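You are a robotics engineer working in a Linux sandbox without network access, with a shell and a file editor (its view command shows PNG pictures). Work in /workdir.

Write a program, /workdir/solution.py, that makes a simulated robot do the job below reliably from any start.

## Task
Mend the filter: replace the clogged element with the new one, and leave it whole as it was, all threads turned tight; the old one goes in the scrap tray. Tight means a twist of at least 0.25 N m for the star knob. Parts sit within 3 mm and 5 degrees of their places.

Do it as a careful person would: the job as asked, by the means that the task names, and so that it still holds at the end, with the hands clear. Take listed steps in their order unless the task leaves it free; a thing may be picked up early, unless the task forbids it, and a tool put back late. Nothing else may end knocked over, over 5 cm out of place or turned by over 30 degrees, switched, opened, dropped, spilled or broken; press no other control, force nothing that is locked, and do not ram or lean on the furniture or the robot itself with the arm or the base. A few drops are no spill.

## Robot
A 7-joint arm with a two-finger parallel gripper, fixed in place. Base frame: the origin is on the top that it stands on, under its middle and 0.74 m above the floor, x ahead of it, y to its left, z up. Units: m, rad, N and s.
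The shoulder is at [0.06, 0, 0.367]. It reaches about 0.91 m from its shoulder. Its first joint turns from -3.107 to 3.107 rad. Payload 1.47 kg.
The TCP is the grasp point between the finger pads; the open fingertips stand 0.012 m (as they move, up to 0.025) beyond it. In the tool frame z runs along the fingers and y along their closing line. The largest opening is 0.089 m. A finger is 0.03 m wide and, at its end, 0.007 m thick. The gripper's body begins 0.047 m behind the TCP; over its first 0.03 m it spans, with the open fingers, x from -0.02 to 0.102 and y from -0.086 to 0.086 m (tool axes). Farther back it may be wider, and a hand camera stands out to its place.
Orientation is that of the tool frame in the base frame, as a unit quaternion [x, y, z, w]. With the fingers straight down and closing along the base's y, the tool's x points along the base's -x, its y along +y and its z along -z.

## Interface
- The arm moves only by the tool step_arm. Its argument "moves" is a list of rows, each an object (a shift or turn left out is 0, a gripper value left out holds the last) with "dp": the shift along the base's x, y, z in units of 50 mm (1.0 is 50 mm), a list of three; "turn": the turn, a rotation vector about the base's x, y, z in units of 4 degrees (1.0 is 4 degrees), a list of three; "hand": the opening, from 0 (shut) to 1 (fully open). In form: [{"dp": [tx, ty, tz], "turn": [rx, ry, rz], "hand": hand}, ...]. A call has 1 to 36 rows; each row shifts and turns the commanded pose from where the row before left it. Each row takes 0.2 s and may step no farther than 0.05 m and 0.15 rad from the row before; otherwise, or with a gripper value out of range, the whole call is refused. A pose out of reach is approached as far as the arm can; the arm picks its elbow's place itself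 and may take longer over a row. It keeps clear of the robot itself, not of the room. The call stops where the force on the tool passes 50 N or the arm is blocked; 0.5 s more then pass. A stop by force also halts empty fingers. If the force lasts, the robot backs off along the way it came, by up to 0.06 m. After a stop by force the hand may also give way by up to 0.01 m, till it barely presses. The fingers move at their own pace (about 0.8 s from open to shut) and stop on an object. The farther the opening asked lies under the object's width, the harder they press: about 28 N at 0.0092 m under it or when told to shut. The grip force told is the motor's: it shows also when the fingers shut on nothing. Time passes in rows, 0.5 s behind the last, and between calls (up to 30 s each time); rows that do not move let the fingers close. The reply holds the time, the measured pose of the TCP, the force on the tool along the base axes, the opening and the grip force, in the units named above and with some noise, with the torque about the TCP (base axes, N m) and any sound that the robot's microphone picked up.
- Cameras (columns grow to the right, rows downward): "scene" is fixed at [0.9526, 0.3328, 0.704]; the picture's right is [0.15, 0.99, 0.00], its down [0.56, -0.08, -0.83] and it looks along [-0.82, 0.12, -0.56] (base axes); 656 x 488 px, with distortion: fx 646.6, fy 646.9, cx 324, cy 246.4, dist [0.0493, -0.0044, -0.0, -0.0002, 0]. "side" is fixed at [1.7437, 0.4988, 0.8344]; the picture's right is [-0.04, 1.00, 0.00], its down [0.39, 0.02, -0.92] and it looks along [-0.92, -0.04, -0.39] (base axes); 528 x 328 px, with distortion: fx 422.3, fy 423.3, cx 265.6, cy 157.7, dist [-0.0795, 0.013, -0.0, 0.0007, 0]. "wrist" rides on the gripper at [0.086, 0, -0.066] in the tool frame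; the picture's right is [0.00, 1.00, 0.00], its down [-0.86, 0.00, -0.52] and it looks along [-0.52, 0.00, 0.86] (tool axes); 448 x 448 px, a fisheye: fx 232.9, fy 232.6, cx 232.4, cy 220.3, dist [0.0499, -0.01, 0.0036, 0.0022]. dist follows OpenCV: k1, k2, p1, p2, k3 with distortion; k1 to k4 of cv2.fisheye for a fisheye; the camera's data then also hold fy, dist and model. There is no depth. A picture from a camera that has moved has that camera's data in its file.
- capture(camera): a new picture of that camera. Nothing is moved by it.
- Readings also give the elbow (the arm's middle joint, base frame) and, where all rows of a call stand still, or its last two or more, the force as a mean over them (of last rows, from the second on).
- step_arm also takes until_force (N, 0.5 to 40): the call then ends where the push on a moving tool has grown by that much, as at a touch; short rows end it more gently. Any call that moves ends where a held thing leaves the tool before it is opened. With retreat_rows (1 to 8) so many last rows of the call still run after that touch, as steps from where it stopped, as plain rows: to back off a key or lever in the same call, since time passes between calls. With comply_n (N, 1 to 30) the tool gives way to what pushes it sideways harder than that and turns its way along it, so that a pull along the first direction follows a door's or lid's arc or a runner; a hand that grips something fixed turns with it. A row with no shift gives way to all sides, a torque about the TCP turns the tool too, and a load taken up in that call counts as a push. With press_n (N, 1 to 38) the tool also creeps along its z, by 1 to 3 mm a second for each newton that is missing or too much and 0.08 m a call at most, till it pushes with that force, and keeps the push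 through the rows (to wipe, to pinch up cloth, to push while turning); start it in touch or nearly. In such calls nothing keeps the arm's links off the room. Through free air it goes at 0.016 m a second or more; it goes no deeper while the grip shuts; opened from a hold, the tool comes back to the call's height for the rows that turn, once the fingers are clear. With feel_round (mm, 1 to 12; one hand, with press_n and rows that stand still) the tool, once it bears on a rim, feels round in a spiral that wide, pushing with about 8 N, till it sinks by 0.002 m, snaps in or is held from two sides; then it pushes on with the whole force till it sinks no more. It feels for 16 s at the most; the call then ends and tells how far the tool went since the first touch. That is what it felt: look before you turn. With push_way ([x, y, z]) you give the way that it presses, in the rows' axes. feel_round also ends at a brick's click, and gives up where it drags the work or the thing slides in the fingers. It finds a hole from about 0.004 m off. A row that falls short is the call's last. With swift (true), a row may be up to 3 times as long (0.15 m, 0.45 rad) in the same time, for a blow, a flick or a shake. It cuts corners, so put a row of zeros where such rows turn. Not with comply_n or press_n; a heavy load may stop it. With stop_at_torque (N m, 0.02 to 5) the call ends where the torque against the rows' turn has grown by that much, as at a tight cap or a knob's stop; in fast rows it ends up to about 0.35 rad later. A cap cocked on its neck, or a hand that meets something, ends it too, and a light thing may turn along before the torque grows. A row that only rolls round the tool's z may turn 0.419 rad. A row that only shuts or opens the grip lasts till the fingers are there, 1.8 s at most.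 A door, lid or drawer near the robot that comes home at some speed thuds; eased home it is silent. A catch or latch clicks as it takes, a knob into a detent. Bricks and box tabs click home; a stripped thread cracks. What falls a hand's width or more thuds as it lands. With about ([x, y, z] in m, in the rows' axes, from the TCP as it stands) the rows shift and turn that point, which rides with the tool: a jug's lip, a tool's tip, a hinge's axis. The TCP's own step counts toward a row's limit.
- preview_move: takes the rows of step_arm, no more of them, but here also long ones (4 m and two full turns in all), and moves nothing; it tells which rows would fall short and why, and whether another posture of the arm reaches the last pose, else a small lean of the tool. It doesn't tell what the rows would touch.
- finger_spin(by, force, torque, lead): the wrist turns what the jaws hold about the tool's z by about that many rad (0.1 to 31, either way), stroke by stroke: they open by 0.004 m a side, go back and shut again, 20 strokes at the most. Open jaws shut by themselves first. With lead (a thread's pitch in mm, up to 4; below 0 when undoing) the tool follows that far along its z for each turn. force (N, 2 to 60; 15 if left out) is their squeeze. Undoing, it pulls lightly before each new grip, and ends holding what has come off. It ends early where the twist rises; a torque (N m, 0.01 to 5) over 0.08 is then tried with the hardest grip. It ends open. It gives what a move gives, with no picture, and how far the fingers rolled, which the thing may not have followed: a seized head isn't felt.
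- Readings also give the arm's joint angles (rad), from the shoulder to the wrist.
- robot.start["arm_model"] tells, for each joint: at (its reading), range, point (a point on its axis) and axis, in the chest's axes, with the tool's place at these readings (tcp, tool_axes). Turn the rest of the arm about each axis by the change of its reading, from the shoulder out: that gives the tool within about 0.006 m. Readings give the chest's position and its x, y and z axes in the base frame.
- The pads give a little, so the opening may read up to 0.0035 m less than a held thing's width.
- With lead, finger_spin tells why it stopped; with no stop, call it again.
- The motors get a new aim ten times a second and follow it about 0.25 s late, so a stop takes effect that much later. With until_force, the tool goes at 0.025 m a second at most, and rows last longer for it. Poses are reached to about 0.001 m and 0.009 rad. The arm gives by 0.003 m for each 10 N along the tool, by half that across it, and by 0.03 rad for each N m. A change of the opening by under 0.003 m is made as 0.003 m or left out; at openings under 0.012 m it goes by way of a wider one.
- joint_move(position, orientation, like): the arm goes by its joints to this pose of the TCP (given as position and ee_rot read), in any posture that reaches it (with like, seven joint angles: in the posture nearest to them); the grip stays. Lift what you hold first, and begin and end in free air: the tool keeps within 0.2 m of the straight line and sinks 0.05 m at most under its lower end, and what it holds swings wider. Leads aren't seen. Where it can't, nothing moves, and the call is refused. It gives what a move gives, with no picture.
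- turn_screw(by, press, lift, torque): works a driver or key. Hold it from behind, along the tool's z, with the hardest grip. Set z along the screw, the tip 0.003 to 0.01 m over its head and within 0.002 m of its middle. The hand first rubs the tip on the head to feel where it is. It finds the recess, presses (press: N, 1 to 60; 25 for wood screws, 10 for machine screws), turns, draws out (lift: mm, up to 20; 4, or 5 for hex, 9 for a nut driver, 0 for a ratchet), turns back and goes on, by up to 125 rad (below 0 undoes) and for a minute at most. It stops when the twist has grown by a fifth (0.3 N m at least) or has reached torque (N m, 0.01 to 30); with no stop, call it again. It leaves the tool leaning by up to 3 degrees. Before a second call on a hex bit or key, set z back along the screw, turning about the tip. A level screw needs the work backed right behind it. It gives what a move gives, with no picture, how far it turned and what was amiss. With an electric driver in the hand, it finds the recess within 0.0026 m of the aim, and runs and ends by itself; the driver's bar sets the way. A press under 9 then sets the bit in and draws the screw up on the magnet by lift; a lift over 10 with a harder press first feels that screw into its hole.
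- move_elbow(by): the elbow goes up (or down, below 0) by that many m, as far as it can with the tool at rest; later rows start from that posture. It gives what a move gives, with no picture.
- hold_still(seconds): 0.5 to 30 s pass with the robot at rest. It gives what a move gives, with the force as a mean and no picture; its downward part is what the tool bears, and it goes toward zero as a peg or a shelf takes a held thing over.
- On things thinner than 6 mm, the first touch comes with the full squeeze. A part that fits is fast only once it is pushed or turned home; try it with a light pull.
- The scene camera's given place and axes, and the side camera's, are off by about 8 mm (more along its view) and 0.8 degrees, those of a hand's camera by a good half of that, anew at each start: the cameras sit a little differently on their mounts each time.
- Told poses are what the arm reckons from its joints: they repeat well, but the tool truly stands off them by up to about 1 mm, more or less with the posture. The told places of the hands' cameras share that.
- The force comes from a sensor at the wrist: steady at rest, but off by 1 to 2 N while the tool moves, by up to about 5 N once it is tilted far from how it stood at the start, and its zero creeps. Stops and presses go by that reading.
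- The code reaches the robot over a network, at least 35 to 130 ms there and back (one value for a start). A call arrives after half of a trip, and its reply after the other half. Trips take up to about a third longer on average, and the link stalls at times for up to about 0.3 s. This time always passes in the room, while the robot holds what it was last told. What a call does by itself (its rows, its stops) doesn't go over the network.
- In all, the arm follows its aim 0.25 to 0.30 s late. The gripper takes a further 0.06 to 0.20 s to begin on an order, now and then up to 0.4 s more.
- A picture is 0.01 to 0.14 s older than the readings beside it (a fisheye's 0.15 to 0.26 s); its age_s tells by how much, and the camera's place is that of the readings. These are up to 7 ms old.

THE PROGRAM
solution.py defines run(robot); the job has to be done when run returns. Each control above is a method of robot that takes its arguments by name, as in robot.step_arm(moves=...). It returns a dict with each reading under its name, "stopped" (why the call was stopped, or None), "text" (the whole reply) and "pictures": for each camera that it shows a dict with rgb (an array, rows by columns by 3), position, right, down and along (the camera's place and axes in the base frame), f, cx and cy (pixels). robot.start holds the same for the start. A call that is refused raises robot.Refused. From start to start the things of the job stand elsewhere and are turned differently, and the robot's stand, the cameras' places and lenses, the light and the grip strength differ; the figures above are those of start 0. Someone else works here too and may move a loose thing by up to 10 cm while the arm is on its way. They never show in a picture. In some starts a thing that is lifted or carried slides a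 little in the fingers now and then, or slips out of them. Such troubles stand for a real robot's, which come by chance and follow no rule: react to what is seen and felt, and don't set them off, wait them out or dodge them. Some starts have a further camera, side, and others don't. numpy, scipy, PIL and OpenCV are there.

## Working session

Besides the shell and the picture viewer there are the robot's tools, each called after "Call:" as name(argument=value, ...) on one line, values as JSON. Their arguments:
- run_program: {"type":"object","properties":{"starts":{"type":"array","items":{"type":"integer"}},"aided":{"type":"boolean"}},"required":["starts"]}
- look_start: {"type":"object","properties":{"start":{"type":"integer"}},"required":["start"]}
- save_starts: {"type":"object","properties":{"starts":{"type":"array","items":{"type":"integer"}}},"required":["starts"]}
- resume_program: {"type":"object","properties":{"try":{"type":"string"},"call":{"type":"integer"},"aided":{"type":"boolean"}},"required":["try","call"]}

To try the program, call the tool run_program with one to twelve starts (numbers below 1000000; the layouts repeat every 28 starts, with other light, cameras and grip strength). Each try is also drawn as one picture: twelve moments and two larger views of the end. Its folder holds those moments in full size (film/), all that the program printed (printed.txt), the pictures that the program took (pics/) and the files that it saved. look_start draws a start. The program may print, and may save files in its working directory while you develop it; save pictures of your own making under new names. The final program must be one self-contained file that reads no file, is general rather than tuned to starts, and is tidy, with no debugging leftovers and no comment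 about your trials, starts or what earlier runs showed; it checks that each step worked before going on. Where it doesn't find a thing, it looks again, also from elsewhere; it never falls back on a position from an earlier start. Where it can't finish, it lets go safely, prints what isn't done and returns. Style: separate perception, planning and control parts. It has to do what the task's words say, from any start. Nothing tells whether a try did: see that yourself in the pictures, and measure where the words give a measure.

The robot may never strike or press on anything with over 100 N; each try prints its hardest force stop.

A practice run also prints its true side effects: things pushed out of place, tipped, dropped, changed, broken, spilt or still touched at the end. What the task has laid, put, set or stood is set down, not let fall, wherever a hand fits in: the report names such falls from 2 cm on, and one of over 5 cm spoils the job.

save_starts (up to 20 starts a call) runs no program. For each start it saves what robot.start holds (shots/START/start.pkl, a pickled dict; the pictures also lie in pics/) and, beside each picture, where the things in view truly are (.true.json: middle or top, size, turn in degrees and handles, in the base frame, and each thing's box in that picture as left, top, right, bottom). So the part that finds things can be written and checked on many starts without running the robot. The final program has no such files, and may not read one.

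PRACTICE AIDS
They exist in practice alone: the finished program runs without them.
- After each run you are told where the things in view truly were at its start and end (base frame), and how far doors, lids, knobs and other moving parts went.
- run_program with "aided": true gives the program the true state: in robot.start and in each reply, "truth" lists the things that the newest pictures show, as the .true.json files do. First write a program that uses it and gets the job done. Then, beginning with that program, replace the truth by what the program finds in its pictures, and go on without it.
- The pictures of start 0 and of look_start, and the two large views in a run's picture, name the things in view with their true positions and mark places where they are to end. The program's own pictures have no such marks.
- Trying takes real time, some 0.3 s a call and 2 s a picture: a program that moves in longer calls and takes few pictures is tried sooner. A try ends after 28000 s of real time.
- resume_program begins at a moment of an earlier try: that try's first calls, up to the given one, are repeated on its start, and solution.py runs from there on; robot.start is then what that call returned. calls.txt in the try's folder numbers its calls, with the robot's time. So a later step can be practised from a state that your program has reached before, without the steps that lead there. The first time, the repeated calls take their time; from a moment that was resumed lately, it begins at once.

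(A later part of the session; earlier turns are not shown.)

```bash
cd /workdir && cat src/g_job.py
```

```text
class Lost(Exception):
    """A part is not where it was taken to be: it has slipped, or was moved."""


class Hand:
    """Takes parts, carries them and sets them down."""

    def __init__(self, arm, bench):
        self.arm, self.bench = arm, bench
        self.part = None  # what is held
        self.grip = None  # its pose in the tool frame

    def way_to(self, target, gap=None):
        held = None if self.part is None else (self.part, self.grip)
        return route(self.bench, self.arm.aim, target, self.arm.gap if gap is None else gap, held)

    def can_come_down_to(self, tool, gap=None):
        with suppress(Trouble):
            return self.arm.can_follow(self.way_to(tool.shifted(0.10 * UP), gap) + [tool])
        return False

    def travel(self, target, gap=None):
        arm = self.arm
        arrived = arm.follow(self.way_to(target, gap), gap=gap, still=2)
        self.check_hold()
        if not arrived:
            raise Trouble(f"the arm did not get through: {arm.stopped or 'out of reach'}")
        arm.trim()

    def go_aloft(self, target):
        """Goes with an empty hand to a pose high over the bench, where the arm takes its usual posture again."""
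        arm = self.arm
        arm.follow(self.way_to(target, FULL_GAP), gap=FULL_GAP)
        if arm.stopped or arm.pose.p[2] < ROD_TOP + 0.05:
            raise Trouble(f"the arm did not get up: {arm.stopped or 'out of reach'}")
        arm.jump(target)

    def check_hold(self):
        """Raises Lost if the held part has slipped out, so that the fingers shut on nothing or on the bare rod."""
        arm, part = self.arm, self.part
        if part is not None and arm.gap < part.grip_width - 0.005:
            arm.set_gap(0)
            if arm.gap < 2 * ROD_RADIUS + 0.004:
                note("SLIPPED", part.name, arm.pose.p)
                self.part, self.bench.parts[part] = None, Pose(at(arm.pose.p, 0))
                arm.set_gap(opening_for(part))
                raise Lost

    def grasp(self, part, pose, tool):
        """Feels its way down to the tool pose and shuts the fingers on the part, taken to be at that pose."""
        arm = self.arm
        if not arm.feel(tool.p, 4):
            arm.set_gap(0)
            if abs(arm.gap - part.grip_width) < 0.005:
                grip = arm.pose.inverse() @ pose
                centred = grip.shifted(-grip.to_outer(part.pinch_z * UP) * [0, 1, 0])
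                self.part, self.grip = part, centred
                self.bench.parts.pop(part, None)
                return
            note("MISSED", part.name, arm.gap)
            arm.set_gap(opening_for(part))
        note("NO GRIP", part.name, (arm.pose.p - tool.p) * 1e3)
        self.bench.failed_grips.append(tool)
        raise Lost

    def let_go(self):
        """Opens the fingers and draws them clear."""
        part, pose = self.part, self.arm.pose @ self.grip
        self.arm.set_gap(opening_for(part))
        self.part, self.bench.parts[part] = None, pose
        top = pose.to_outer(part.hull())[:, 2].max()
        self.arm.lift(max(top + 0.045 - self.arm.aim.p[2], 0.02), still=2)

    def take_from_rod(self, part, goals=()):
        pose = self.bench.parts[part]
        tool = best_grip(self.bench, part, pose, goals)
        self.travel(Pose(at(tool.p, max(ROD_TOP, pose.p[2] + part.height) + 0.05), tool.R), opening_for(part))
        self.grasp(part, pose, tool)
        self.draw_off_rod()

    def rise_over_rod(self, tool):
        """The shift from that pose to where the held part clears the rod, even if it has slid."""
        return (ROD_TOP + self.part.slide + 0.008 - (tool @ self.grip).p[2]) * UP

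    def draw_off_rod(self):
        arm = self.arm
        stuck = arm.feel(arm.aim.p + self.rise_over_rod(arm.aim), 12)
        self.check_hold()
        if stuck:
            raise Trouble(f"the {self.part.name} does not come off the rod")

    def take_from_bench(self, part, goals=()):
        """Takes a standing part, and looks at it afresh twice on the way down."""
        arm, bench = self.arm, self.bench
        for rise, half in ((0.10, 0.04), (0.045, 0.012)):
            tool = best_grip(bench, part, bench.parts[part], goals)
            self.travel(tool.shifted(rise * UP), opening_for(part))
            pose = find_standing(part, [arm.wrist_view()], bench.parts[part].p, half, bench)
            note("look", part.name, pose and (pose.p - bench.parts[part].p) * 1e3, np.degrees(stance(tool)[3:]))
            if pose is None and bench.failures_at(tool) < 2:
                bench.failed_grips.append(tool)
                raise Lost
            bench.parts[part] = pose or bench.parts[part]
        _, _, _, twist, lean = stance(tool)
        tool = grip_pose(part, bench.parts[part], azimuth(tool.p) - twist, lean)
        arm.move(tool.shifted(0.035 * UP))
        self.grasp(part, bench.parts[part], tool)

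    def turn_up(self, part):
        """Takes a part that has fallen and sets it down on bare bench, as near upright as one grip allows."""
        lying = self.bench.parts[part]
        part = FALLEN[part] if lying.tilt > 0.5 else part
        grips = turning_grips(self.bench, part, lying)[:20]
        if part in ELEMENTS and abs(lying.axis[2]) < 0.1:
            grips += end_grips(self.bench, part, lying)
        for tool, gripped, pose, tilt in grips:
            if self.can_come_down_to(tool, opening_for(gripped)):
                note("TURN", part.name, np.degrees([pose.tilt, tilt]), np.degrees(stance(tool)[3:]), 'r%.2f pinch %.3f w %.3f' % (stance(tool)[1], gripped.pinch_z, gripped.grip_width))
                self.travel(tool.shifted(0.10 * UP), opening_for(gripped))
                self.grasp(gripped, pose, tool)
                return self.park(tilt)
        return self.drag_clear(part)

    def drag_clear(self, part):
        """Rolls or draws a fallen part, under the shut fingertips, away from what hinders a grip."""
        arm = self.arm
        for tool, shift in drags(self.bench, part, self.bench.parts[part]):
            if self.can_come_down_to(tool, 0.0):
                note("DRAG", part.name, shift, np.degrees(stance(tool)[3:]))
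                self.travel(tool.shifted(0.10 * UP), 0.0)
                if arm.lower(tool.p, 2.5) is not None:
                    arm.follow(line(arm.aim, arm.aim.shifted(shift), 0.002), press_n=4)
                    arm.aim = arm.pose
                return
        raise Trouble(f"the hand finds no way to get at the fallen {part.name}")

    def set_down(self, places, ground, tilt=0.0):
        """Sets the held part down at one of the places. False, with the part still held, if none will do."""
        arm, part = self.arm, self.part
        cost, tool = best_setting(self.bench, part, self.grip, places, tilt)
        if not np.isfinite(cost) or not self.can_come_down_to(tool):
            return False
        self.travel(tool.shifted(0.10 * UP))
        place = at(part.middle(tool @ self.grip), places[0][2])
        if not shows_bare(arm.wrist_view(), place, part.radius + 0.015, ground, (part, self.grip)):
            note("NOT BARE")
            return False
        arm.move(tool.shifted((part.slide + 0.01) * UP))
        self.check_hold()
        height = arm.lower(tool.p)
        note("stand", part.name, height, np.degrees(stance(tool)[3:]))
        self.check_hold()
        if height is None or height > part.slide + 0.003:
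            return False
        self.grip = arm.pose.inverse() @ (tool @ self.grip)
        self.let_go()
        return True

    def park(self, tilt=0.0):
        """Sets the held part down on bare bench."""
        spots = free_spots(self.bench, self.part, self.bench.axis)
        if not any(self.set_down([spot], "bench", tilt) for spot in islice(spots, 40)):
            raise Trouble(f"there is no room to set the {self.part.name} down")

    def empty(self):
        """Sets down whatever is held: on bare bench or, failing that, straight below."""
        if self.part is not None:
            pose = self.arm.pose @ self.grip
            if not self.bench.on_rod(pose) or pose.p[2] > ROD_TOP + self.part.slide:
                with suppress(Trouble, Lost):
                    self.park((least_tilt(self.part, self.grip) or (0.0,))[0])
        if self.part is not None:
            self.arm.feel(at(self.arm.aim.p, 0.02))
            self.let_go()

    def bring_over_rod(self, tool):
        """Brings the held part over the rod's tip, on its way to that tool pose."""
        above = tool.shifted(self.rise_over_rod(tool))
        self.travel(above)
        self.arm.move(above)
        self.check_hold()

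    def put_on_rod(self):
        """Lowers the held part over the rod. True if it then sits on its seat."""
        arm, part, seat = self.arm, self.part, self.bench.seat_of(self.part)
        cost, tool = best_setting(self.bench, part, self.grip, [seat])
        if not np.isfinite(cost):
            return False
        self.bring_over_rod(tool)
        height = arm.lower(tool.p, 4)
        note("seat", part.name, height, (arm.pose.p - tool.p) * 1e3, np.degrees(stance(tool)[3:]))
        self.check_hold()
        for _ in range(2):
            if height is not None and height > 0.006:
                arm.feel_for_hole()
                note("FELT", (arm.pose.p - tool.p) * 1e3, arm.stopped)
                self.check_hold()
                arm.move(arm.aim.shifted(0.0015 * UP))
                height = arm.lower(at(arm.aim.p, tool.p[2]), 4)
                self.check_hold()
        if height is None or height > part.slide + 0.003:
            self.draw_off_rod()
            return False
        self.let_go()
        return self.sits_home(part)

    def sits_home(self, part):
        """Measures by touch, with a finger on either side of the rod, whether the part is down on its seat."""
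        arm, gap, seat = self.arm, 0.015, self.bench.seat_of(part)
        top = seat + (part.height + fingertip_reach(gap)) * UP
        above = at(seat, max(top[2] + 0.02, ROD_TOP + 0.045))
        self.travel(tool_pose(above, azimuth(seat)), gap)
        height = arm.lower(top, 3, 0.005)
        note("probe", part.name, None if height is None else height * 1e3)
        arm.move(Pose(above, arm.aim.R))
        self.bench.parts[part] = Pose(seat + (height or 0.0) * UP)
        return height is not None and abs(height) < 0.002


class Screwing:
    """Turns the star knob off the rod and on again, in strokes of the wrist."""
    STROKE = np.radians(240)
    RISE = PITCH * STROKE / (2 * np.pi) * UP
    MOST_STROKES = 18
    SNUG, TIGHT, ASKED = 0.15, 0.35, 0.6  # N m; TIGHT is the task's 0.25 with room for the sensor's noise

    def __init__(self, hand):
        self.hand, self.arm, self.bench = hand, hand.arm, hand.bench

    def thread_holds(self):
        """Pulls lightly at the knob. If the thread doesn't hold it, it ends lifted."""
        start = self.arm.aim
        holds = self.arm.feel(start.p + 0.008 * UP, 5, 0.002)
        self.hand.check_hold()
        if holds:
            self.arm.move(start)
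        return holds

    def regrip(self, back=0.0, level=None):
        """Opens, rolls back by that angle to the rod's axis at that level, and shuts again."""
        self.arm.set_gap(0.05)
        if back:
            self.arm.roll(back, at(self.bench.axis, level) - self.arm.aim.p, still=1)
        self.arm.set_gap(0)
        self.hand.check_hold()

    def undo(self):
        """Ends with the knob in the hand, clear of the rod. The grips on the way measure the rod's axis."""
        arm, hand, knob = self.arm, self.hand, self.bench.parts[KNOB]
        yaw = azimuth(knob.p) - self.STROKE / 2
        tool = grip_pose(KNOB, knob, yaw + wrap(knob.yaw + np.pi / 12 - yaw, np.pi / 6), 0)
        hand.travel(tool.shifted(0.04 * UP), opening_for(KNOB))
        hand.grasp(KNOB, knob, tool)
        grips, first_axis = [], self.bench.axis
        for _ in range(self.MOST_STROKES):
            grips.append((arm.pose, arm.force))
            arm.roll(self.STROKE, self.RISE)
            grips.append((arm.pose, arm.force))
            if not self.thread_holds():
                note("undone", len(grips) // 2, arm.gap, (self.bench.axis - first_axis) * 1e3)
                return hand.draw_off_rod()
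            self.bench.shift_axis(axis_from_grips(grips, first_axis))
            self.regrip(-self.STROKE, arm.aim.p[2])
        raise Trouble("the star knob does not come off")

    def start_thread(self, tool):
        """Sets the held knob on the rod's tip and turns it till the thread holds it."""
        arm = self.arm
        for attempt in range(4):
            self.hand.bring_over_rod(tool)
            height = arm.lower(tool.p, 2.5, 0.012)
            note("knob down", None if height is None else height * 1e3, arm.force)
            self.hand.check_hold()
            if height is None:
                break
            if attempt % 2:
                self.regrip()  # let go for a moment, a cocked knob settles straight
            arm.roll(-self.STROKE, -self.RISE, stop_at_torque=self.SNUG)
            if self.thread_holds():
                return True
            note("NOT CAUGHT")
        self.hand.draw_off_rod()
        return False

    def tighten(self):
        """Tightens the knob, then grips it afresh and measures the twist that it bears. True if that is enough."""
        arm = self.arm
        arm.spin_home(self.ASKED)
        idle = arm.torque[2]
        arm.set_gap(0)
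        arm.roll(-np.radians(4), still=2)
        twist = arm.torque[2] - idle
        note("twist", twist)
        print(f"The star knob bears a twist of {twist:.2f} N m.")
        return twist > self.TIGHT

    def do_up(self):
        """Screws the held knob on. True if it then is tight and down on the bowl."""
        arm, hand, axis = self.arm, self.hand, self.bench.axis
        tool = setting_pose(KNOB, hand.grip, at(axis, ROD_TOP), azimuth(axis) + self.STROKE / 2)
        if abs(stance(tool)[4]) > 0.04 or not self.start_thread(tool):
            return False
        for stroke in range(1, self.MOST_STROKES):
            self.regrip(self.STROKE, max(ROD_TOP - stroke * self.RISE[2], KNOB.seat_z) + KNOB.grip_z)
            if not arm.roll(-self.STROKE, -self.RISE, stop_at_torque=self.SNUG):
                break
        note("snug", stroke + 1, arm.stopped, (arm.pose @ hand.grip).p[2])
        tight = any(self.tighten() for _ in range(3))
        note("tight", tight, arm.stopped)
        hand.let_go()
        return tight and hand.sits_home(KNOB)


class Job:
    """The steps in their order. Each tells whether it has worked."""
    MOST_TRIES, MOST_TROUBLES = 12, 2

    def __init__(self, robot):
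        self.arm = Arm(robot)
        self.bench = self.hand = None
        self.to_do = [("unscrew the star knob", KNOB, self.set_aside),
                      ("take the bowl off", BOWL, self.set_aside),
                      ("take the brass cap off", CAP, self.set_aside),
                      ("put the clogged element in the scrap tray", OLD, self.scrap),
                      ("fit the new element", NEW, self.fit),
                      ("fit the brass cap", CAP, self.fit),
                      ("fit the bowl", BOWL, self.fit),
                      ("screw the star knob on tight", KNOB, self.screw_on)]

    def filter_guesses(self):
        """Places where the fixed cameras, and then the hand's on a tour, seem to show the filter."""
        for name in self.arm.fixed_cameras:
            yield from find_filter([self.arm.fixed_view(name)], least=0.45)
        for angle in np.radians([0, 45, 90, -45, -90]):
            self.arm.follow(sweep(self.arm.aim, from_stance([angle, 0.42, SURVEY_HEIGHT, 0, 0])), still=2)
            yield from find_filter([self.arm.wrist_view()])

    def measure_filter(self):
        """Finds the filter and calibrates the hand's camera on it. Gives the knob's pose and views from high above."""
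        arm = self.arm
        for guess in self.filter_guesses():
            above = within_reach(tool_pose(at(guess, SURVEY_HEIGHT), azimuth(guess) - 0.75 * np.pi))
            arm.jump(above)
            high = arm.look_round(above.p)
            for place in find_filter(high, guess, 0.12, least=0.22):
                if calibrate(high, place)[2] > 0.5:
                    error, knob, share = calibrate(high + arm.look_round(at(place, 0.21), -1), place)
                    note("calibrated", knob.p, share)
                    if share > 0.5:
                        arm.mount_error = error
                        return knob, high
                    arm.lift(SURVEY_HEIGHT - 0.21)
        raise Trouble("the filter was not found")

    def survey(self):
        """Maps the bench round the filter, and finds the tray and the new element."""
        knob, views = self.measure_filter()
        chart = BenchMap(views, knob.p)
        self.bench = bench = Bench(find_base(views, at(knob.p, 0)), chart, chart.leaflet())
        self.hand = Hand(self.arm, bench)
        bench.parts = {part: Pose(bench.seat_of(part)) for part in (OLD, CAP, BOWL)} | {KNOB: knob}
        bench.tray = find_tray(views, knob.p, 0.5) or self.search_tray(knob.p)
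        bench.parts[NEW] = find_standing(NEW, views, knob.p, 0.45, bench) or self.search(NEW, knob.p)
        note("survey", knob.p, bench.tray.p, bench.parts[NEW].p)

    def look_round(self, place):
        """Views from that place. The tray, which may have been shifted, is measured afresh where it is near."""
        bench = self.bench
        self.hand.go_aloft(tool_pose(place, azimuth(place) - 0.75 * np.pi))
        views = self.arm.look_round(place)
        if bench.tray is not None and np.linalg.norm((bench.tray.p - place)[:2]) < 0.22:
            bench.tray = find_tray(views, bench.tray.p, 0.15) or bench.tray
        return views

    def search_tray(self, near):
        for place in outlook_places(self.bench, near):
            if tray := find_tray(self.look_round(place), place, 0.4):
                return tray
        raise Trouble("the scrap tray was not found")

    def search(self, part, near):
        """Looks for the part from above that point, then from places round it, and measures it from close by."""
        for place in outlook_places(self.bench, near):
            pose = find_part(part, self.look_round(place), place, 0.3, self.bench)
            if pose and np.linalg.norm(outlook_over(pose.p) - place) > 0.12:
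                pose = find_part(part, self.look_round(outlook_over(pose.p)), pose.p, 0.08, self.bench)
            note("SEARCH", part.name, pose and part.middle(pose), pose and np.degrees(pose.tilt))
            if pose:
                return pose
        raise Trouble(f"the {part.name} was not found")

    def look_for(self, part):
        self.bench.parts[part] = self.search(part, part.middle(self.bench.parts[part]))

    def take(self, part, goals=()):
        if self.bench.on_rod(self.bench.parts[part]):
            if part == KNOB:
                Screwing(self.hand).undo()
            else:
                self.hand.take_from_rod(part, goals)
        elif self.bench.stands(part):
            self.hand.take_from_bench(part, goals)
        else:
            self.hand.turn_up(part)
            raise Lost

    def set_aside(self, part):
        if not self.bench.stands(part) or self.bench.room_round(part) < 0.03:
            self.take(part)
            self.hand.park()
        return True

    def scrap(self, part):
        bench = self.bench
        if not bench.in_tray(part):
            self.take(part, bench.tray_places())
            if not self.hand.set_down(bench.tray_places(), "tray"):
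                self.hand.park()
                bench.tray = self.search_tray(bench.tray.p)
                return False
            views = self.look_round(outlook_over(bench.tray.p))
            bench.parts[part] = find_part(part, views, bench.parts[part].p, 0.1, bench) or bench.parts[part]
            note("in tray", bench.in_tray(part), bench.tray.to_inner(bench.parts[part].p) * 1e3)
        return bench.in_tray(part)

    def fit(self, part):
        self.take(part, [self.bench.seat_of(part)])
        return self.hand.put_on_rod()

    def screw_on(self, part):
        self.take(part, [at(self.bench.axis, ROD_TOP)])
        return Screwing(self.hand).do_up()

    def carry_out(self, part, step):
        """Tries a step till it has worked. Between tries the part is set down and looked for afresh."""
        troubles = 0
        for attempt in range(self.MOST_TRIES):
            try:
                with suppress(Lost):
                    if attempt:
                        self.hand.empty()
                        self.look_for(part)
                    if step(part):
                        return
            except Trouble as trouble:
                note("TROUBLE", trouble)
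                troubles += 1
                if troubles > self.MOST_TROUBLES:
                    raise trouble
        raise Trouble(f"the {part.name} could not be brought to its place")

    def do(self):
        self.survey()
        while self.to_do:
            self.carry_out(*self.to_do[0][1:])
            self.to_do.pop(0)

    def back_off(self):
        """Sets down what is held and draws the hand clear."""
        if self.hand is not None:
            self.hand.empty()
        self.arm.lift(0.08)


def run(robot):
    job = Job(robot)
    try:
        job.do()
        print("The filter is mended.")
    except (Trouble, robot.Refused) as reason:
        note("GAVE UP", reason)
        print(f"Stopped, since {reason}. Not done: " + "; ".join(words for words, _, _ in job.to_do) + ".")
    finally:
        with suppress(robot.Refused):
            job.back_off()
```

```bash
cd /workdir && cat src/f_arm.py src/d_find.py
```

```text
# ---------------------------------------------------------------------------
# Control
# ---------------------------------------------------------------------------

class Arm:
    """Moves the arm and takes pictures. `aim` is the commanded pose, `pose` the measured one."""

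    def __init__(self, robot):
        self.robot = robot
        self._read(robot.start)
        self.aim = self.pose
        self.fixed_cameras = sorted(name for name in robot.start["pictures"] if name != "wrist")
        self.mount = self.pose.inverse() @ View(robot.start["pictures"]["wrist"]).told
        self.mount_error = np.zeros(6)

    def _read(self, reply):
        self.pose = Pose(np.array(reply["position"]), Rotation.from_quat(reply["ee_rot"]).as_matrix())
        self.gap, self.stopped = reply["finger_gap"], reply["stopped"]
        self.force, self.torque = np.array(reply["contact_force"]), np.array(reply["torque"])

    def wrist_view(self):
        view = View(self.robot.capture(camera="wrist")["pictures"]["wrist"], self.mount, self.gap)
        view.camera = view.mounted(self.mount_error)
        return view

    def fixed_view(self, name):
        return View(self.robot.capture(camera=name)["pictures"][name])

    def look_round(self, place, direction=1):
        """Four views, a quarter turn apart, from that place close by."""
        self.move(tool_pose(place, azimuth(place) - direction * 0.75 * np.pi), still=2)
        views = [self.wrist_view()]
        for _ in range(3):
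            self.roll(direction * np.pi / 2, still=2)
            views.append(self.wrist_view())
        return views

    @staticmethod
    def _rows(path):
        return [{"dp": ((b.p - a.p) / 0.05).tolist(), "turn": (np.degrees(rotvec(b.R @ a.R.T)).round(6) / 4).tolist()}
                for a, b in zip(path, path[1:])]

    def can_follow(self, poses):
        """Whether the arm would get through the poses; nothing is moved."""
        picked = np.unique(np.linspace(0, len(poses) - 1, 30).round().astype(int))
        with suppress(self.robot.Refused):
            reply = self.robot.preview_move(moves=self._rows([self.aim] + [poses[i] for i in picked]))
            return "fall short" not in reply["text"]
        return True

    def follow(self, poses, gap=None, still=0, **guards):
        """Runs through the poses, a row each. False if the arm was stopped or fell short."""
        poses = list(poses) + [poses[-1]] * still
        for first in range(0, len(poses), 36):
            path = [self.aim] + poses[first:first + 36]
            rows = self._rows(path)
            if gap is not None:
                rows[0]["hand"] = min(1.0, gap / FULL_GAP)
            self._read(self.robot.step_arm(moves=rows, **guards))
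            self.aim = path[-1]
            short = self.pose.inverse() @ self.aim
            if self.stopped or np.linalg.norm(short.p) > 0.008 or np.linalg.norm(rotvec(short.R)) > 0.05:
                self.aim = self.pose
                return False
        return True

    def move(self, target, **options):
        return self.follow(line(self.aim, target), **options)

    def lift(self, height, **options):
        return self.move(within_reach(self.aim.shifted(height * UP)), **options)

    def trim(self):
        """At rest in free air: takes up part of what lies between the aim and the measured pose."""
        shift, turn = self.pose.p - self.aim.p, rotvec(self.pose.R @ self.aim.R.T)
        self.aim = Pose(self.aim.p + 0.35 * shift, rot(0.35 * turn) @ self.aim.R)

    def feel(self, place, force=3.0, step=0.005):
        """Shifts the TCP slowly to the place, `step` a row. True if something was touched on the way."""
        start = self.aim
        if self.follow(line(start, Pose(place, start.R), step), until_force=force):
            return False
        if "row's line" in (self.stopped or ""):
            way = unit(place - start.p)
            self.aim = start.shifted(way * ((self.pose.p - start.p) @ way))
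        return True

    def lower(self, place, force=3.0, gentle=0.008):
        """Feels its way down, most gently within `gentle` of the place.
        Gives how far above the place it touched, or None if it touched nothing."""
        touched = self.aim.p[2] > place[2] + gentle + 0.001 and self.feel(place + gentle * UP, force)
        touched = touched or self.feel(place - gentle * UP, force, 0.001)
        return self.pose.p[2] - place[2] if touched else None

    def jump(self, target):
        """Goes to a pose in free air, by the joints where it can, so that it arrives with the elbow up."""
        like = [azimuth(target.p), 0.4, 0, 1.7, 0, 1.0, stance(target)[3]]
        try:
            self._read(self.robot.joint_move(position=target.p.tolist(), like=like,
                                             orientation=Rotation.from_matrix(target.R).as_quat().tolist()))
            self.aim = self.pose if self.stopped else target
        except self.robot.Refused:
            self.follow(sweep(self.aim, target), still=2)
        if self.stopped:
            raise Trouble(f"the arm was stopped: {self.stopped}")

    def set_gap(self, gap):
        self._read(self.robot.step_arm(moves=[{"hand": min(1.0, gap / FULL_GAP)}]))

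    def roll(self, angle, shift=0 * UP, **options):
        """Turns the hand about the vertical, anticlockwise from above, and shifts it meanwhile."""
        count = int(np.ceil(abs(angle) / 0.4))
        poses = [Pose(self.aim.p + share * shift, rot(share * angle * UP) @ self.aim.R)
                 for share in np.arange(1, count + 1) / count]
        return self.follow(poses, **options)

    def feel_for_hole(self):
        """Lets what is held feel round for its hole and sink in."""
        self._read(self.robot.step_arm(moves=[{}] * 3, press_n=8, feel_round=4, push_way=[0, 0, -1]))
        self.aim = self.pose

    def spin_home(self, torque):
        """Turns what the jaws hold clockwise till the twist rises to the torque, and ends open."""
        self._read(self.robot.finger_spin(by=3.0, force=28, torque=torque, lead=PITCH * 1000))
        self.aim = self.pose

def grid(centre, half, step):
    """Points on the bench's plane, in a square round the centre."""
    line = np.arange(-half, half + step / 2, step)
    return at(centre, 0) + np.stack(np.meshgrid(line, line, [0.0], indexing="ij"), -1)[:, :, 0]


def outline_score(view, hull, places, cue):
    """How well the cue fills the hull's outline and ends at it, for the hull shifted
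    to each place. Also gives the share of the outline that is in the picture."""
    pixels = view.project(places[:, None] + hull)
    angles = np.arange(10) * np.pi / 5
    ways = np.stack([np.cos(angles), np.sin(angles)], -1)
    rim = np.take_along_axis(pixels, (pixels @ ways.T).argmax(1)[..., None], 1)
    rim = np.concatenate([rim, (rim + np.roll(rim, -1, 1)) / 2], 1)
    ways = np.vstack([ways, unit(ways + np.roll(ways, -1, 0))])
    middle = rim.mean(1, keepdims=True)
    size = np.linalg.norm(rim - middle, axis=-1).min(1)[:, None, None]
    inside = np.concatenate([middle + share * (rim - middle) for share in (0.35, 0.8)], 1)
    outside = rim + ways * (1.5 + 0.15 * size)

    def mean(samples):
        shown = view.sample(view.valid, samples)
        return (view.sample(view.cues[cue], samples) * shown).sum(1) / (shown.sum(1) + 1), shown.mean(1)

    (filled, shown), (spilt, _) = mean(inside), mean(outside)
    return filled - 0.8 * spilt, shown


def bore_score(view, part, places):
    """How much each place looks like a standing element: a dark bore in a lighter, even ring."""
    top = places[:, None] + part.height * UP
    bore = view.project(top + part.ring(0, 0.004, 5))
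    ring = view.project(top + part.ring(0, 0.015, 10))
    around = view.sample(view.levels["dark"], ring)
    contrast = view.sample(view.levels["dark"], bore).mean(1) - around.max(1)
    coloured = sum(view.sample(view.cues[cue], ring).mean(1) for cue in ("blue", "red", "brass"))
    return ramp(contrast, 0, 1.0) * (1 - coloured), view.sample(view.valid, ring).min(1)


def best_places(views, places, look_at, scorer, hidden=None, count=4, apart=0.02):
    """The best-scoring places, as (score, place). A view counts only where it
    shows the point `look_at` above the place."""
    total, weight = np.zeros(len(places)), np.zeros(len(places))
    for view in views:
        score, shown = scorer(view, places)
        shown = shown * (shown > 0.4)
        if hidden is not None:
            likely = score > 0.1
            shown[likely] *= ~hidden(places[likely] + look_at, view.camera.p)
        total, weight = total + score * shown, weight + shown
    scores, found = total / (weight + 0.3), []
    while len(found) < count and len(scores) and scores.max() > 0.12:
        best = scores.argmax()
        found.append((float(scores[best]), places[best]))
        scores = np.where(np.linalg.norm(places - places[best], axis=1) < apart, -1, scores)
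    return found


def showing(views, places, offsets, cue):
    """The places at which some view shows the cue at most of the offsets."""
    places = places.reshape(-1, 3)
    return places[np.max([view.cue_at(cue, places[:, None] + offsets)[0].mean(1) for view in views], 0) > 0.4]


def snap(pose, corners, views, cue, sign=1):
    """Slides and turns the pose on the bench till the cue (times the sign) falls most
    across the sides of a flat polygon, given by its corners."""
    ends = np.roll(corners, -1, 0)
    points = corners + np.linspace(0.05, 0.95, 14)[:, None, None] * (ends - corners)
    outward = unit((corners + ends) / 2 - corners.mean(0)) * np.array([0.002, 0.005, 0.012])[:, None, None, None]

    def moved(x):
        return pose @ Pose(at(0.01 * x, 0), rot(0.04 * x[2] * UP))

    def cost(x):
        total, sides = 0.0, moved(x).to_outer([points - outward, points + outward])
        for view in views:
            (inner, outer), (shown, also) = view.cue_at(cue, sides)
            total += sign * ((outer - inner) * shown * also).sum()
        return total

    return moved(minimize(cost, np.zeros(3), method="Nelder-Mead",
                          options={"initial_simplex": np.eye(4, 3), "xatol": 0.03, "fatol": 1, "maxfev": 150}).x)


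def find_filter(views, centre=(0, 0), half=0.9, least=0.3):
    """Likely places of the closed filter, best first: a blue bowl under a dark knob."""
    bowl = BOWL.hull() * [1, 1, 0.88] + (BOWL.seat_z + 0.012) * UP
    knob = KNOB.ring(KNOB.seat_z + 0.018, 0.008, 6)

    def scorer(view, places):
        score, shown = outline_score(view, bowl, places, "blue")
        return score + 0.3 * view.cue_at("dark", places[:, None] + knob)[0].mean(1), shown

    places = showing(views, grid(centre, half, 0.005), BOWL.ring(0.135, 0.027, 6), "blue")
    found = best_places(views, places, 0.1 * UP, scorer, count=3, apart=0.05)
    return [place for score, place in found if score > least]


def find_tray(views, centre, half):
    """The red tray's pose, or None."""
    hull = box(*[(-size / 2, size / 2) for size in TRAY_SIZE[:2]], (0, TRAY_SIZE[2]))
    places = showing(views, grid(centre, half, 0.006), CAP.ring(0.02, 0.04, 6), "red")
    found = []
    for R in (rot(turn * UP) for turn in np.arange(12) * np.pi / 12):
        def scorer(view, places):
            return outline_score(view, hull @ R.T, places, "red")
        found += [(score, Pose(place, R)) for score, place in best_places(views, places, 0.02 * UP, scorer, count=1)]
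    score, pose = max(found, key=lambda item: item[0], default=(0, None))
    return snap(pose, hull[[1, 3, 7, 5]], views, "red") if score > 0.4 else None


def find_base(views, axis):
    """The pose of the filter's base; its x runs through the two brass ports."""
    ports = box((-0.064, -0.054, 0.054, 0.064), (-0.005, 0.005), (0.032,))
    poses = [Pose(axis, rot(turn * UP)) for turn in np.radians(np.arange(0, 180, 2))]
    scores = [sum(view.cue_at("brass", pose.to_outer(ports))[0].sum() for view in views) for pose in poses]
    return poses[ndimage.gaussian_filter1d(scores, 2, mode="wrap").argmax()]


class BenchMap:
    """The bench top seen from above: where its wood is bare, and where paper shows."""
    STEP, HALF = 0.005, 0.6

    def __init__(self, views, centre):
        self.views, self.points = views, grid(centre, self.HALF, self.STEP)
        wood, shown = map(np.array, zip(*(view.cue_at("wood", self.points) for view in views)))
        paper = np.array([view.cue_at("paper", self.points)[0] for view in views])
        self.seen = shown.any(0)
        self.wood = cv2.medianBlur((wood * shown).max(0), 3)
        self.paper = (paper * shown).sum(0) / np.maximum(shown.sum(0), 1) * (1 - self.wood)
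        self.room = ndimage.distance_transform_edt(np.pad(self.wood > 0.5, 1))[1:-1, 1:-1] * self.STEP

    def leaflet(self):
        """The pose of the middle of the leaflet's front edge (its y runs to the back), or None."""
        half = LEAFLET_SIZE[0] / 2
        offsets, best = grid((0, 0), half + 0.04, self.STEP), (0.05, None)
        wood = np.where(self.seen, self.wood, 0.2).astype(np.float32)
        paper = np.where(self.seen, self.paper, 0.3).astype(np.float32)

        def mean(image, mask):
            return np.maximum(cv2.filter2D(image, -1, (mask / mask.sum()).astype(np.float32),
                                           borderType=cv2.BORDER_CONSTANT), 0)

        for R in (rot(turn * UP) for turn in np.radians(np.arange(0, 360, 3))):
            x, y, _ = np.moveaxis(offsets @ R, -1, 0)
            across, front = np.abs(x) < half, (y > 0.002) & (y < 0.03)
            score = mean(wood, across & (y < 0) & (y > -0.02)) * mean(paper, across & (y > 0) & (y < 0.025))
            score *= mean(1 - wood, across & (y > 0) & (y < 0.12))
            for side in (-1, 1):
                score *= mean(wood, (side * x > half + 0.008) & (side * x < half + 0.04) & front)
            score *= (self.points - self.points.mean((0, 1))) @ R[:, 1] > 0  # it faces the filter
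            if score.max() > best[0]:
                best = (score.max(), Pose(self.points[np.unravel_index(score.argmax(), score.shape)], R))
        return best[1] and snap(best[1], LEAFLET_FACE, self.views, "wood", -1)


def fit_turned(part, pose, views, freedom, reaches=(7, 4, 2, 1.5)):
    """Fits a part near that pose, from each turn of its lobes. Gives its pose and the share confirmed."""
    starts = [Pose(pose.p, pose.R @ rot(turn * UP)) for turn in (KNOB_TURNS if part.lobe_depth else (0.0,))]
    return max((fit_part(part, start, views, freedom, reaches) for start in starts), key=lambda fit: fit[1])


def outline_places(part, pose, views, places, hidden, count):
    """The best places, as (score, place), by which to shift the pose so that the part's colour fills it."""
    def scorer(view, places):
        return outline_score(view, pose.to_outer(part.hull()), places, part.colour)
    return best_places(views, places, pose.to_outer(part.height * UP) * UP + 0.01 * UP, scorer, hidden, count)


def standing_fits(part, views, centre, half, bench):
    """Fits, as (pose, share confirmed), of the part standing upright in that square."""
    if part in ELEMENTS:
        places = showing(views, bench.ground(grid(centre, half, 0.002), part), [part.height * UP], "dark")
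        found = best_places(views, places, part.height * UP, lambda v, p: bore_score(v, part, p), bench.hidden)
    else:
        body = part.ring(0.8 * part.height, 0.4 * part.radius, 5)
        places = showing(views, bench.ground(grid(centre, half, 0.003), part), body, part.colour)
        found = outline_places(part, Pose(np.zeros(3)), views, places, bench.hidden, 4)
    places = [place for _, place in found] + [bench.ground(centre, part)]
    return [fit_turned(part, Pose(place), views, ON_BENCH) for place in places]


def fallen_fits(part, views, centre, half, bench):
    """Fits of the part lying in that square."""
    body = part.ring(part.radius, 0.4 * part.radius, 5)
    places = showing(views, bench.ground(grid(centre, half, 0.15 * part.radius), part), body, part.colour)
    fits = []
    for tilt in part.rests:
        level, found = tilt == np.pi / 2, []
        doubt = 0.15 * (tilt == np.pi and part.height > 2 * part.radius)  # a tall part seldom lands on its head
        for turn in np.arange(1 if tilt == np.pi else 8 if level else 16) * np.pi / 8:
            best = outline_places(part, part.resting(tilt, turn), views, places, bench.hidden, 2)
            found += [(score, turn, place) for score, place in best]
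        for _, turn, place in sorted(found, key=lambda item: -item[0])[:3]:
            for way in (turn, turn + np.pi) if level else (turn,):
                pose = part.resting(tilt, way).shifted(place)
                pose, share = fit_turned(FALLEN[part], pose, views, np.vstack([ON_BENCH, [0, 0, 0, *0.3 * pose.axis]]))
                fits.append((pose, share - doubt))
    return fits


def rod_fits(part, views, axis):
    """Fits of the part on the rod, at its seat or caught above it."""
    heights = np.linspace(part.seat_z, ROD_TOP, 1 + int((ROD_TOP - part.seat_z) / 0.007))
    return [fit_turned(part, Pose(at(axis, height)), views, ON_ROD) for height in heights]


def propped_fits(part, views, fits, bench):
    """The best of the fits, let free to rise and lean, where something there could prop the part up."""
    starts = [pose for pose, _ in sorted(fits, key=lambda fit: -fit[1])[:4]]
    for pose, share in (fit_part(FALLEN[part], pose, views, TUMBLED, (10, 7, 4, 2, 1.5)) for pose in starts):
        hull = pose.to_outer(part.hull())
        if hull[:, 2].min() > -0.002 and -0.004 < bench.distance(hull, ignore=[part]).min() < 0.002:
            yield pose, share - 0.12


def best_fit(fits, least):
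    pose, share = max(fits, key=lambda fit: fit[1], default=(None, 0))
    return pose if share > least else None


def find_standing(part, views, centre, half, bench):
    """The pose of the part where it stands upright in that square, or None."""
    return best_fit(standing_fits(part, views, centre, half, bench), 0.55)


def part_fits(part, views, centre, half, bench):
    """Fits of the part in that square, whichever way it stands or lies, but not where another part is."""
    others = [other.middle(pose) for other, pose in bench.parts.items() if other != part and not bench.on_rod(pose)]

    def apart(fits):
        return [fit for fit in fits if all(np.linalg.norm(part.middle(fit[0]) - other) > 0.02 for other in others)]

    upright = part if part in ELEMENTS else FALLEN[part]
    fits = apart(standing_fits(upright, views, centre, half, bench) + fallen_fits(part, views, centre, half, bench))
    fits += apart(propped_fits(part, views, fits, bench))
    if np.abs(bench.axis - centre)[:2].max() < half:
        fits += rod_fits(replace(part, grazing=upright.grazing), views, bench.axis)
    return fits


def find_part(part, views, centre, half, bench):
    """The pose of the part in that square, or None."""
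    pose = best_fit(part_fits(part, views, centre, half, bench), 0.55)
    return flipped(part, pose) if pose and part in ELEMENTS and pose.tilt > 2.5 else pose


def axis_from_grips(grips, guess):
    """The rod's axis from grips on the knob, given as (tool pose, force). While the thread holds
    the knob, the middle of the fingers lies over the rod along their closing line."""
    ways = np.array([tool.R[:2, 1] for tool, _ in grips])
    offsets = [tool.R[:2, 1] @ (tool.p + 0.0001 * force - guess)[:2] for tool, force in grips]
    return guess + at(np.linalg.solve(ways.T @ ways + 0.2 * np.eye(2), ways.T @ offsets), 0)
```

```bash
cd /workdir && cat dev/mc.py; echo ------; cat dev/fin.py; echo ------; cat dev/resume2.py; echo -----; ls runs/044_start233 shots | head -60
```

```text
# random moves of the loose parts: is there a grip and a way?
exec(open('/workdir/dev/dr.py').read())
half=int(sys.argv[1]); rng=np.random.default_rng(half); n=bad=0
for d in sorted(glob.glob('/workdir/runs/031_*')+glob.glob('/workdir/runs/040_*')+glob.glob('/workdir/runs/034_start17[2-5]'))[half::2]:
    name=os.path.basename(d); L=log(name); e,b=state(name,L); T={}
    for i in range(25): T.update(truth(L,i))
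    b.parts={p:Pose(b.seat_of(p)) for p in (OLD,CAP,BOWL,KNOB)}; b.parts[NEW]=Pose(at(T['new element']['centre'],0))
    for p in (KNOB,BOWL,CAP):
        del b.parts[p]; b.parts[p]=Pose(next(free_spots(b,p,b.axis)))
    b.parts[OLD]=Pose(b.tray_places()[0]); start=tool_pose(at(b.axis,0.22),azimuth(b.axis))
    for p in (NEW,CAP,BOWL,KNOB):
        home=b.parts[p]; k=0
        while k<8:
            pose=Pose(home.p+rng.uniform(0.06,0.10)*heading(rng.uniform(0,6.283)),rot(rng.uniform(0,6.28)*UP)); b.parts[p]=pose
            if b.room_round(p)<0.004 or b.over_tray(pose.p): continue
            k+=1; n+=1
            try:
                tool=best_grip(b,p,pose); route(b,start,tool.shifted(0.10*UP),opening_for(p))
                route(b,tool,tool.shifted(0.045*UP),opening_for(p))
                grip=tool.inverse()@pose; spot=next(free_spots(b,p,b.axis)); del b.parts[p]
                c,t2=best_setting(b,p,grip,[spot]); route(b,tool,t2.shifted(0.1*UP),p.grip_width,(p,grip))
            except Trouble as t:
                b.parts[p]=pose; bad+=1; lf=b.leaflet.to_inner(pose.p)
                print(name[-3:],p.name,'r%.2f'%np.linalg.norm((pose.p-SHOULDER)[:2]),'room %.3f'%b.room_round(p),'leaflet %.2f %.2f'%tuple(lf[:2]),'filter %.2f'%np.linalg.norm(pose.p-b.axis),str(t)[:24],flush=True)
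        b.parts[p]=Pose(b.seat_of(p))
print(bad,'of',n)
------
# fin.py RUNPREFIX : crops of the rod's stack from the last wrist picture that shows brass on it, for each run; axis from the argument list
import sys,glob,json,os,re
exec(open('/workdir/solution.py').read())
def view(f):
    p=json.load(open(f[:-4]+'.json')); p['rgb']=cv2.imread(f)[...,::-1]; return View(p)
def crop(v,c,size,half):
    px=v.project(np.array(c)); s=size/2/(v.focal[0]*half/np.linalg.norm(v.camera.p-c))
    return cv2.warpAffine(v.rgb.astype(np.uint8),np.array([[s,0,size/2-s*px[0]],[0,s,size/2-s*px[1]]]),(size,size),flags=cv2.INTER_CUBIC)
def axis_of(d):
    F=sorted(glob.glob(d+'/pics/*_wrist.png')); return np.mean([view(f).camera.p for f in F[5:9]],0)*[1,1,0]
if __name__=='__main__' and sys.argv[0].endswith('fin.py'):
    ims=[]
    for d in sorted(glob.glob(f'/workdir/runs/{sys.argv[1]}_*')):
        a=axis_of(d); c=a+0.13*UP; best=None
        for f in sorted(glob.glob(d+'/pics/*_wrist.png'))[-1:18:-1]:
            v=view(f); px=v.project(c)
            if not (10<px[0]<438 and 10<px[1]<438): continue
            if v.cue_at('blue',a+BOWL.ring(0.14,0.02,12))[0].mean()<0.2: best=f,v; break
        im=crop(best[1],c,200,0.075) if best else np.zeros((200,200,3),np.uint8)
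        cv2.putText(im,d[-3:]+(' #'+os.path.basename(best[0])[:3] if best else ''),(3,14),0,0.5,(255,255,0),1); ims.append(im)
    while len(ims)%6: ims.append(np.zeros_like(ims[0]))
    cv2.imwrite('/workdir/v.png',np.vstack([np.hstack(ims[i:i+6]) for i in range(0,len(ims),6)])[...,::-1])
------
# resume2.py RUN LEFT 'parts dict' : like resume.py, for a run without a log; does all the steps that are left
import sys; A=sys.argv; sys.argv=['x']
exec(open('/workdir/dev/fin.py').read())
import base64,zlib,subprocess
d='/workdir/runs/'+A[1]; F=sorted(glob.glob(d+'/pics/*_wrist.png'))
def wview(f):
    p=json.load(open(f[:-4]+'.json')); p['rgb']=cv2.imread(f)[...,::-1]
    return View(p,Pose(np.array([0.086,0,-0.066]),np.array([[0,1,0],[-0.857,0,-0.515],[-0.515,0,0.857]]).T),FULL_GAP)
V=[wview(f) for f in F[1:9]]; e,k,sh=calibrate(V,axis_of(d)); ch=BenchMap(V[:4],k.p); print(k.p,sh)
pp=lambda p:(p.p.tolist(),p.R.tolist())
D=dict(e=e.tolist(),base=pp(find_base(V[:4],at(k.p,0))),leaflet=pp(ch.leaflet()),tray=pp(find_tray(V[:4],k.p,0.5)),parts={n:pp(Pose(np.array(p,float))) for n,p in eval(A[3]).items()},
       room=base64.b64encode(zlib.compress(np.minimum(ch.room*1000,255).astype(np.uint8).tobytes())).decode(),shape=ch.room.shape,left=int(A[2]))
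subprocess.run(['python3','dev/build.py','dev'])
t=open('dev/resume.py').read().split("write('''")[1].split("'''%D")[0]
t=t.replace("arm.mount=_P(_D['mount'])","arm.mount=arm.pose.inverse()@View(robot.capture(camera='wrist')['pictures']['wrist']).told")
t=t.replace("[:1]; _,part,step=job.to_do[0]","").replace("job.look_for(part); job.carry_out(part,step)","job.look_for(job.to_do[0][1])\n    while job.to_do: job.carry_out(*job.to_do[0][1:]); job.to_do.pop(0)")
open('solution.py','a').write(t%D)
-----
runs/044_start233:
calls.txt
film
film.png
pics
printed.txt
solution.py

shots:
0
1
10
11
12
13
14
15
16
17
18
19
2
20
21
22
23
24
25
26
27
3
4
5
6
7
8
9
```

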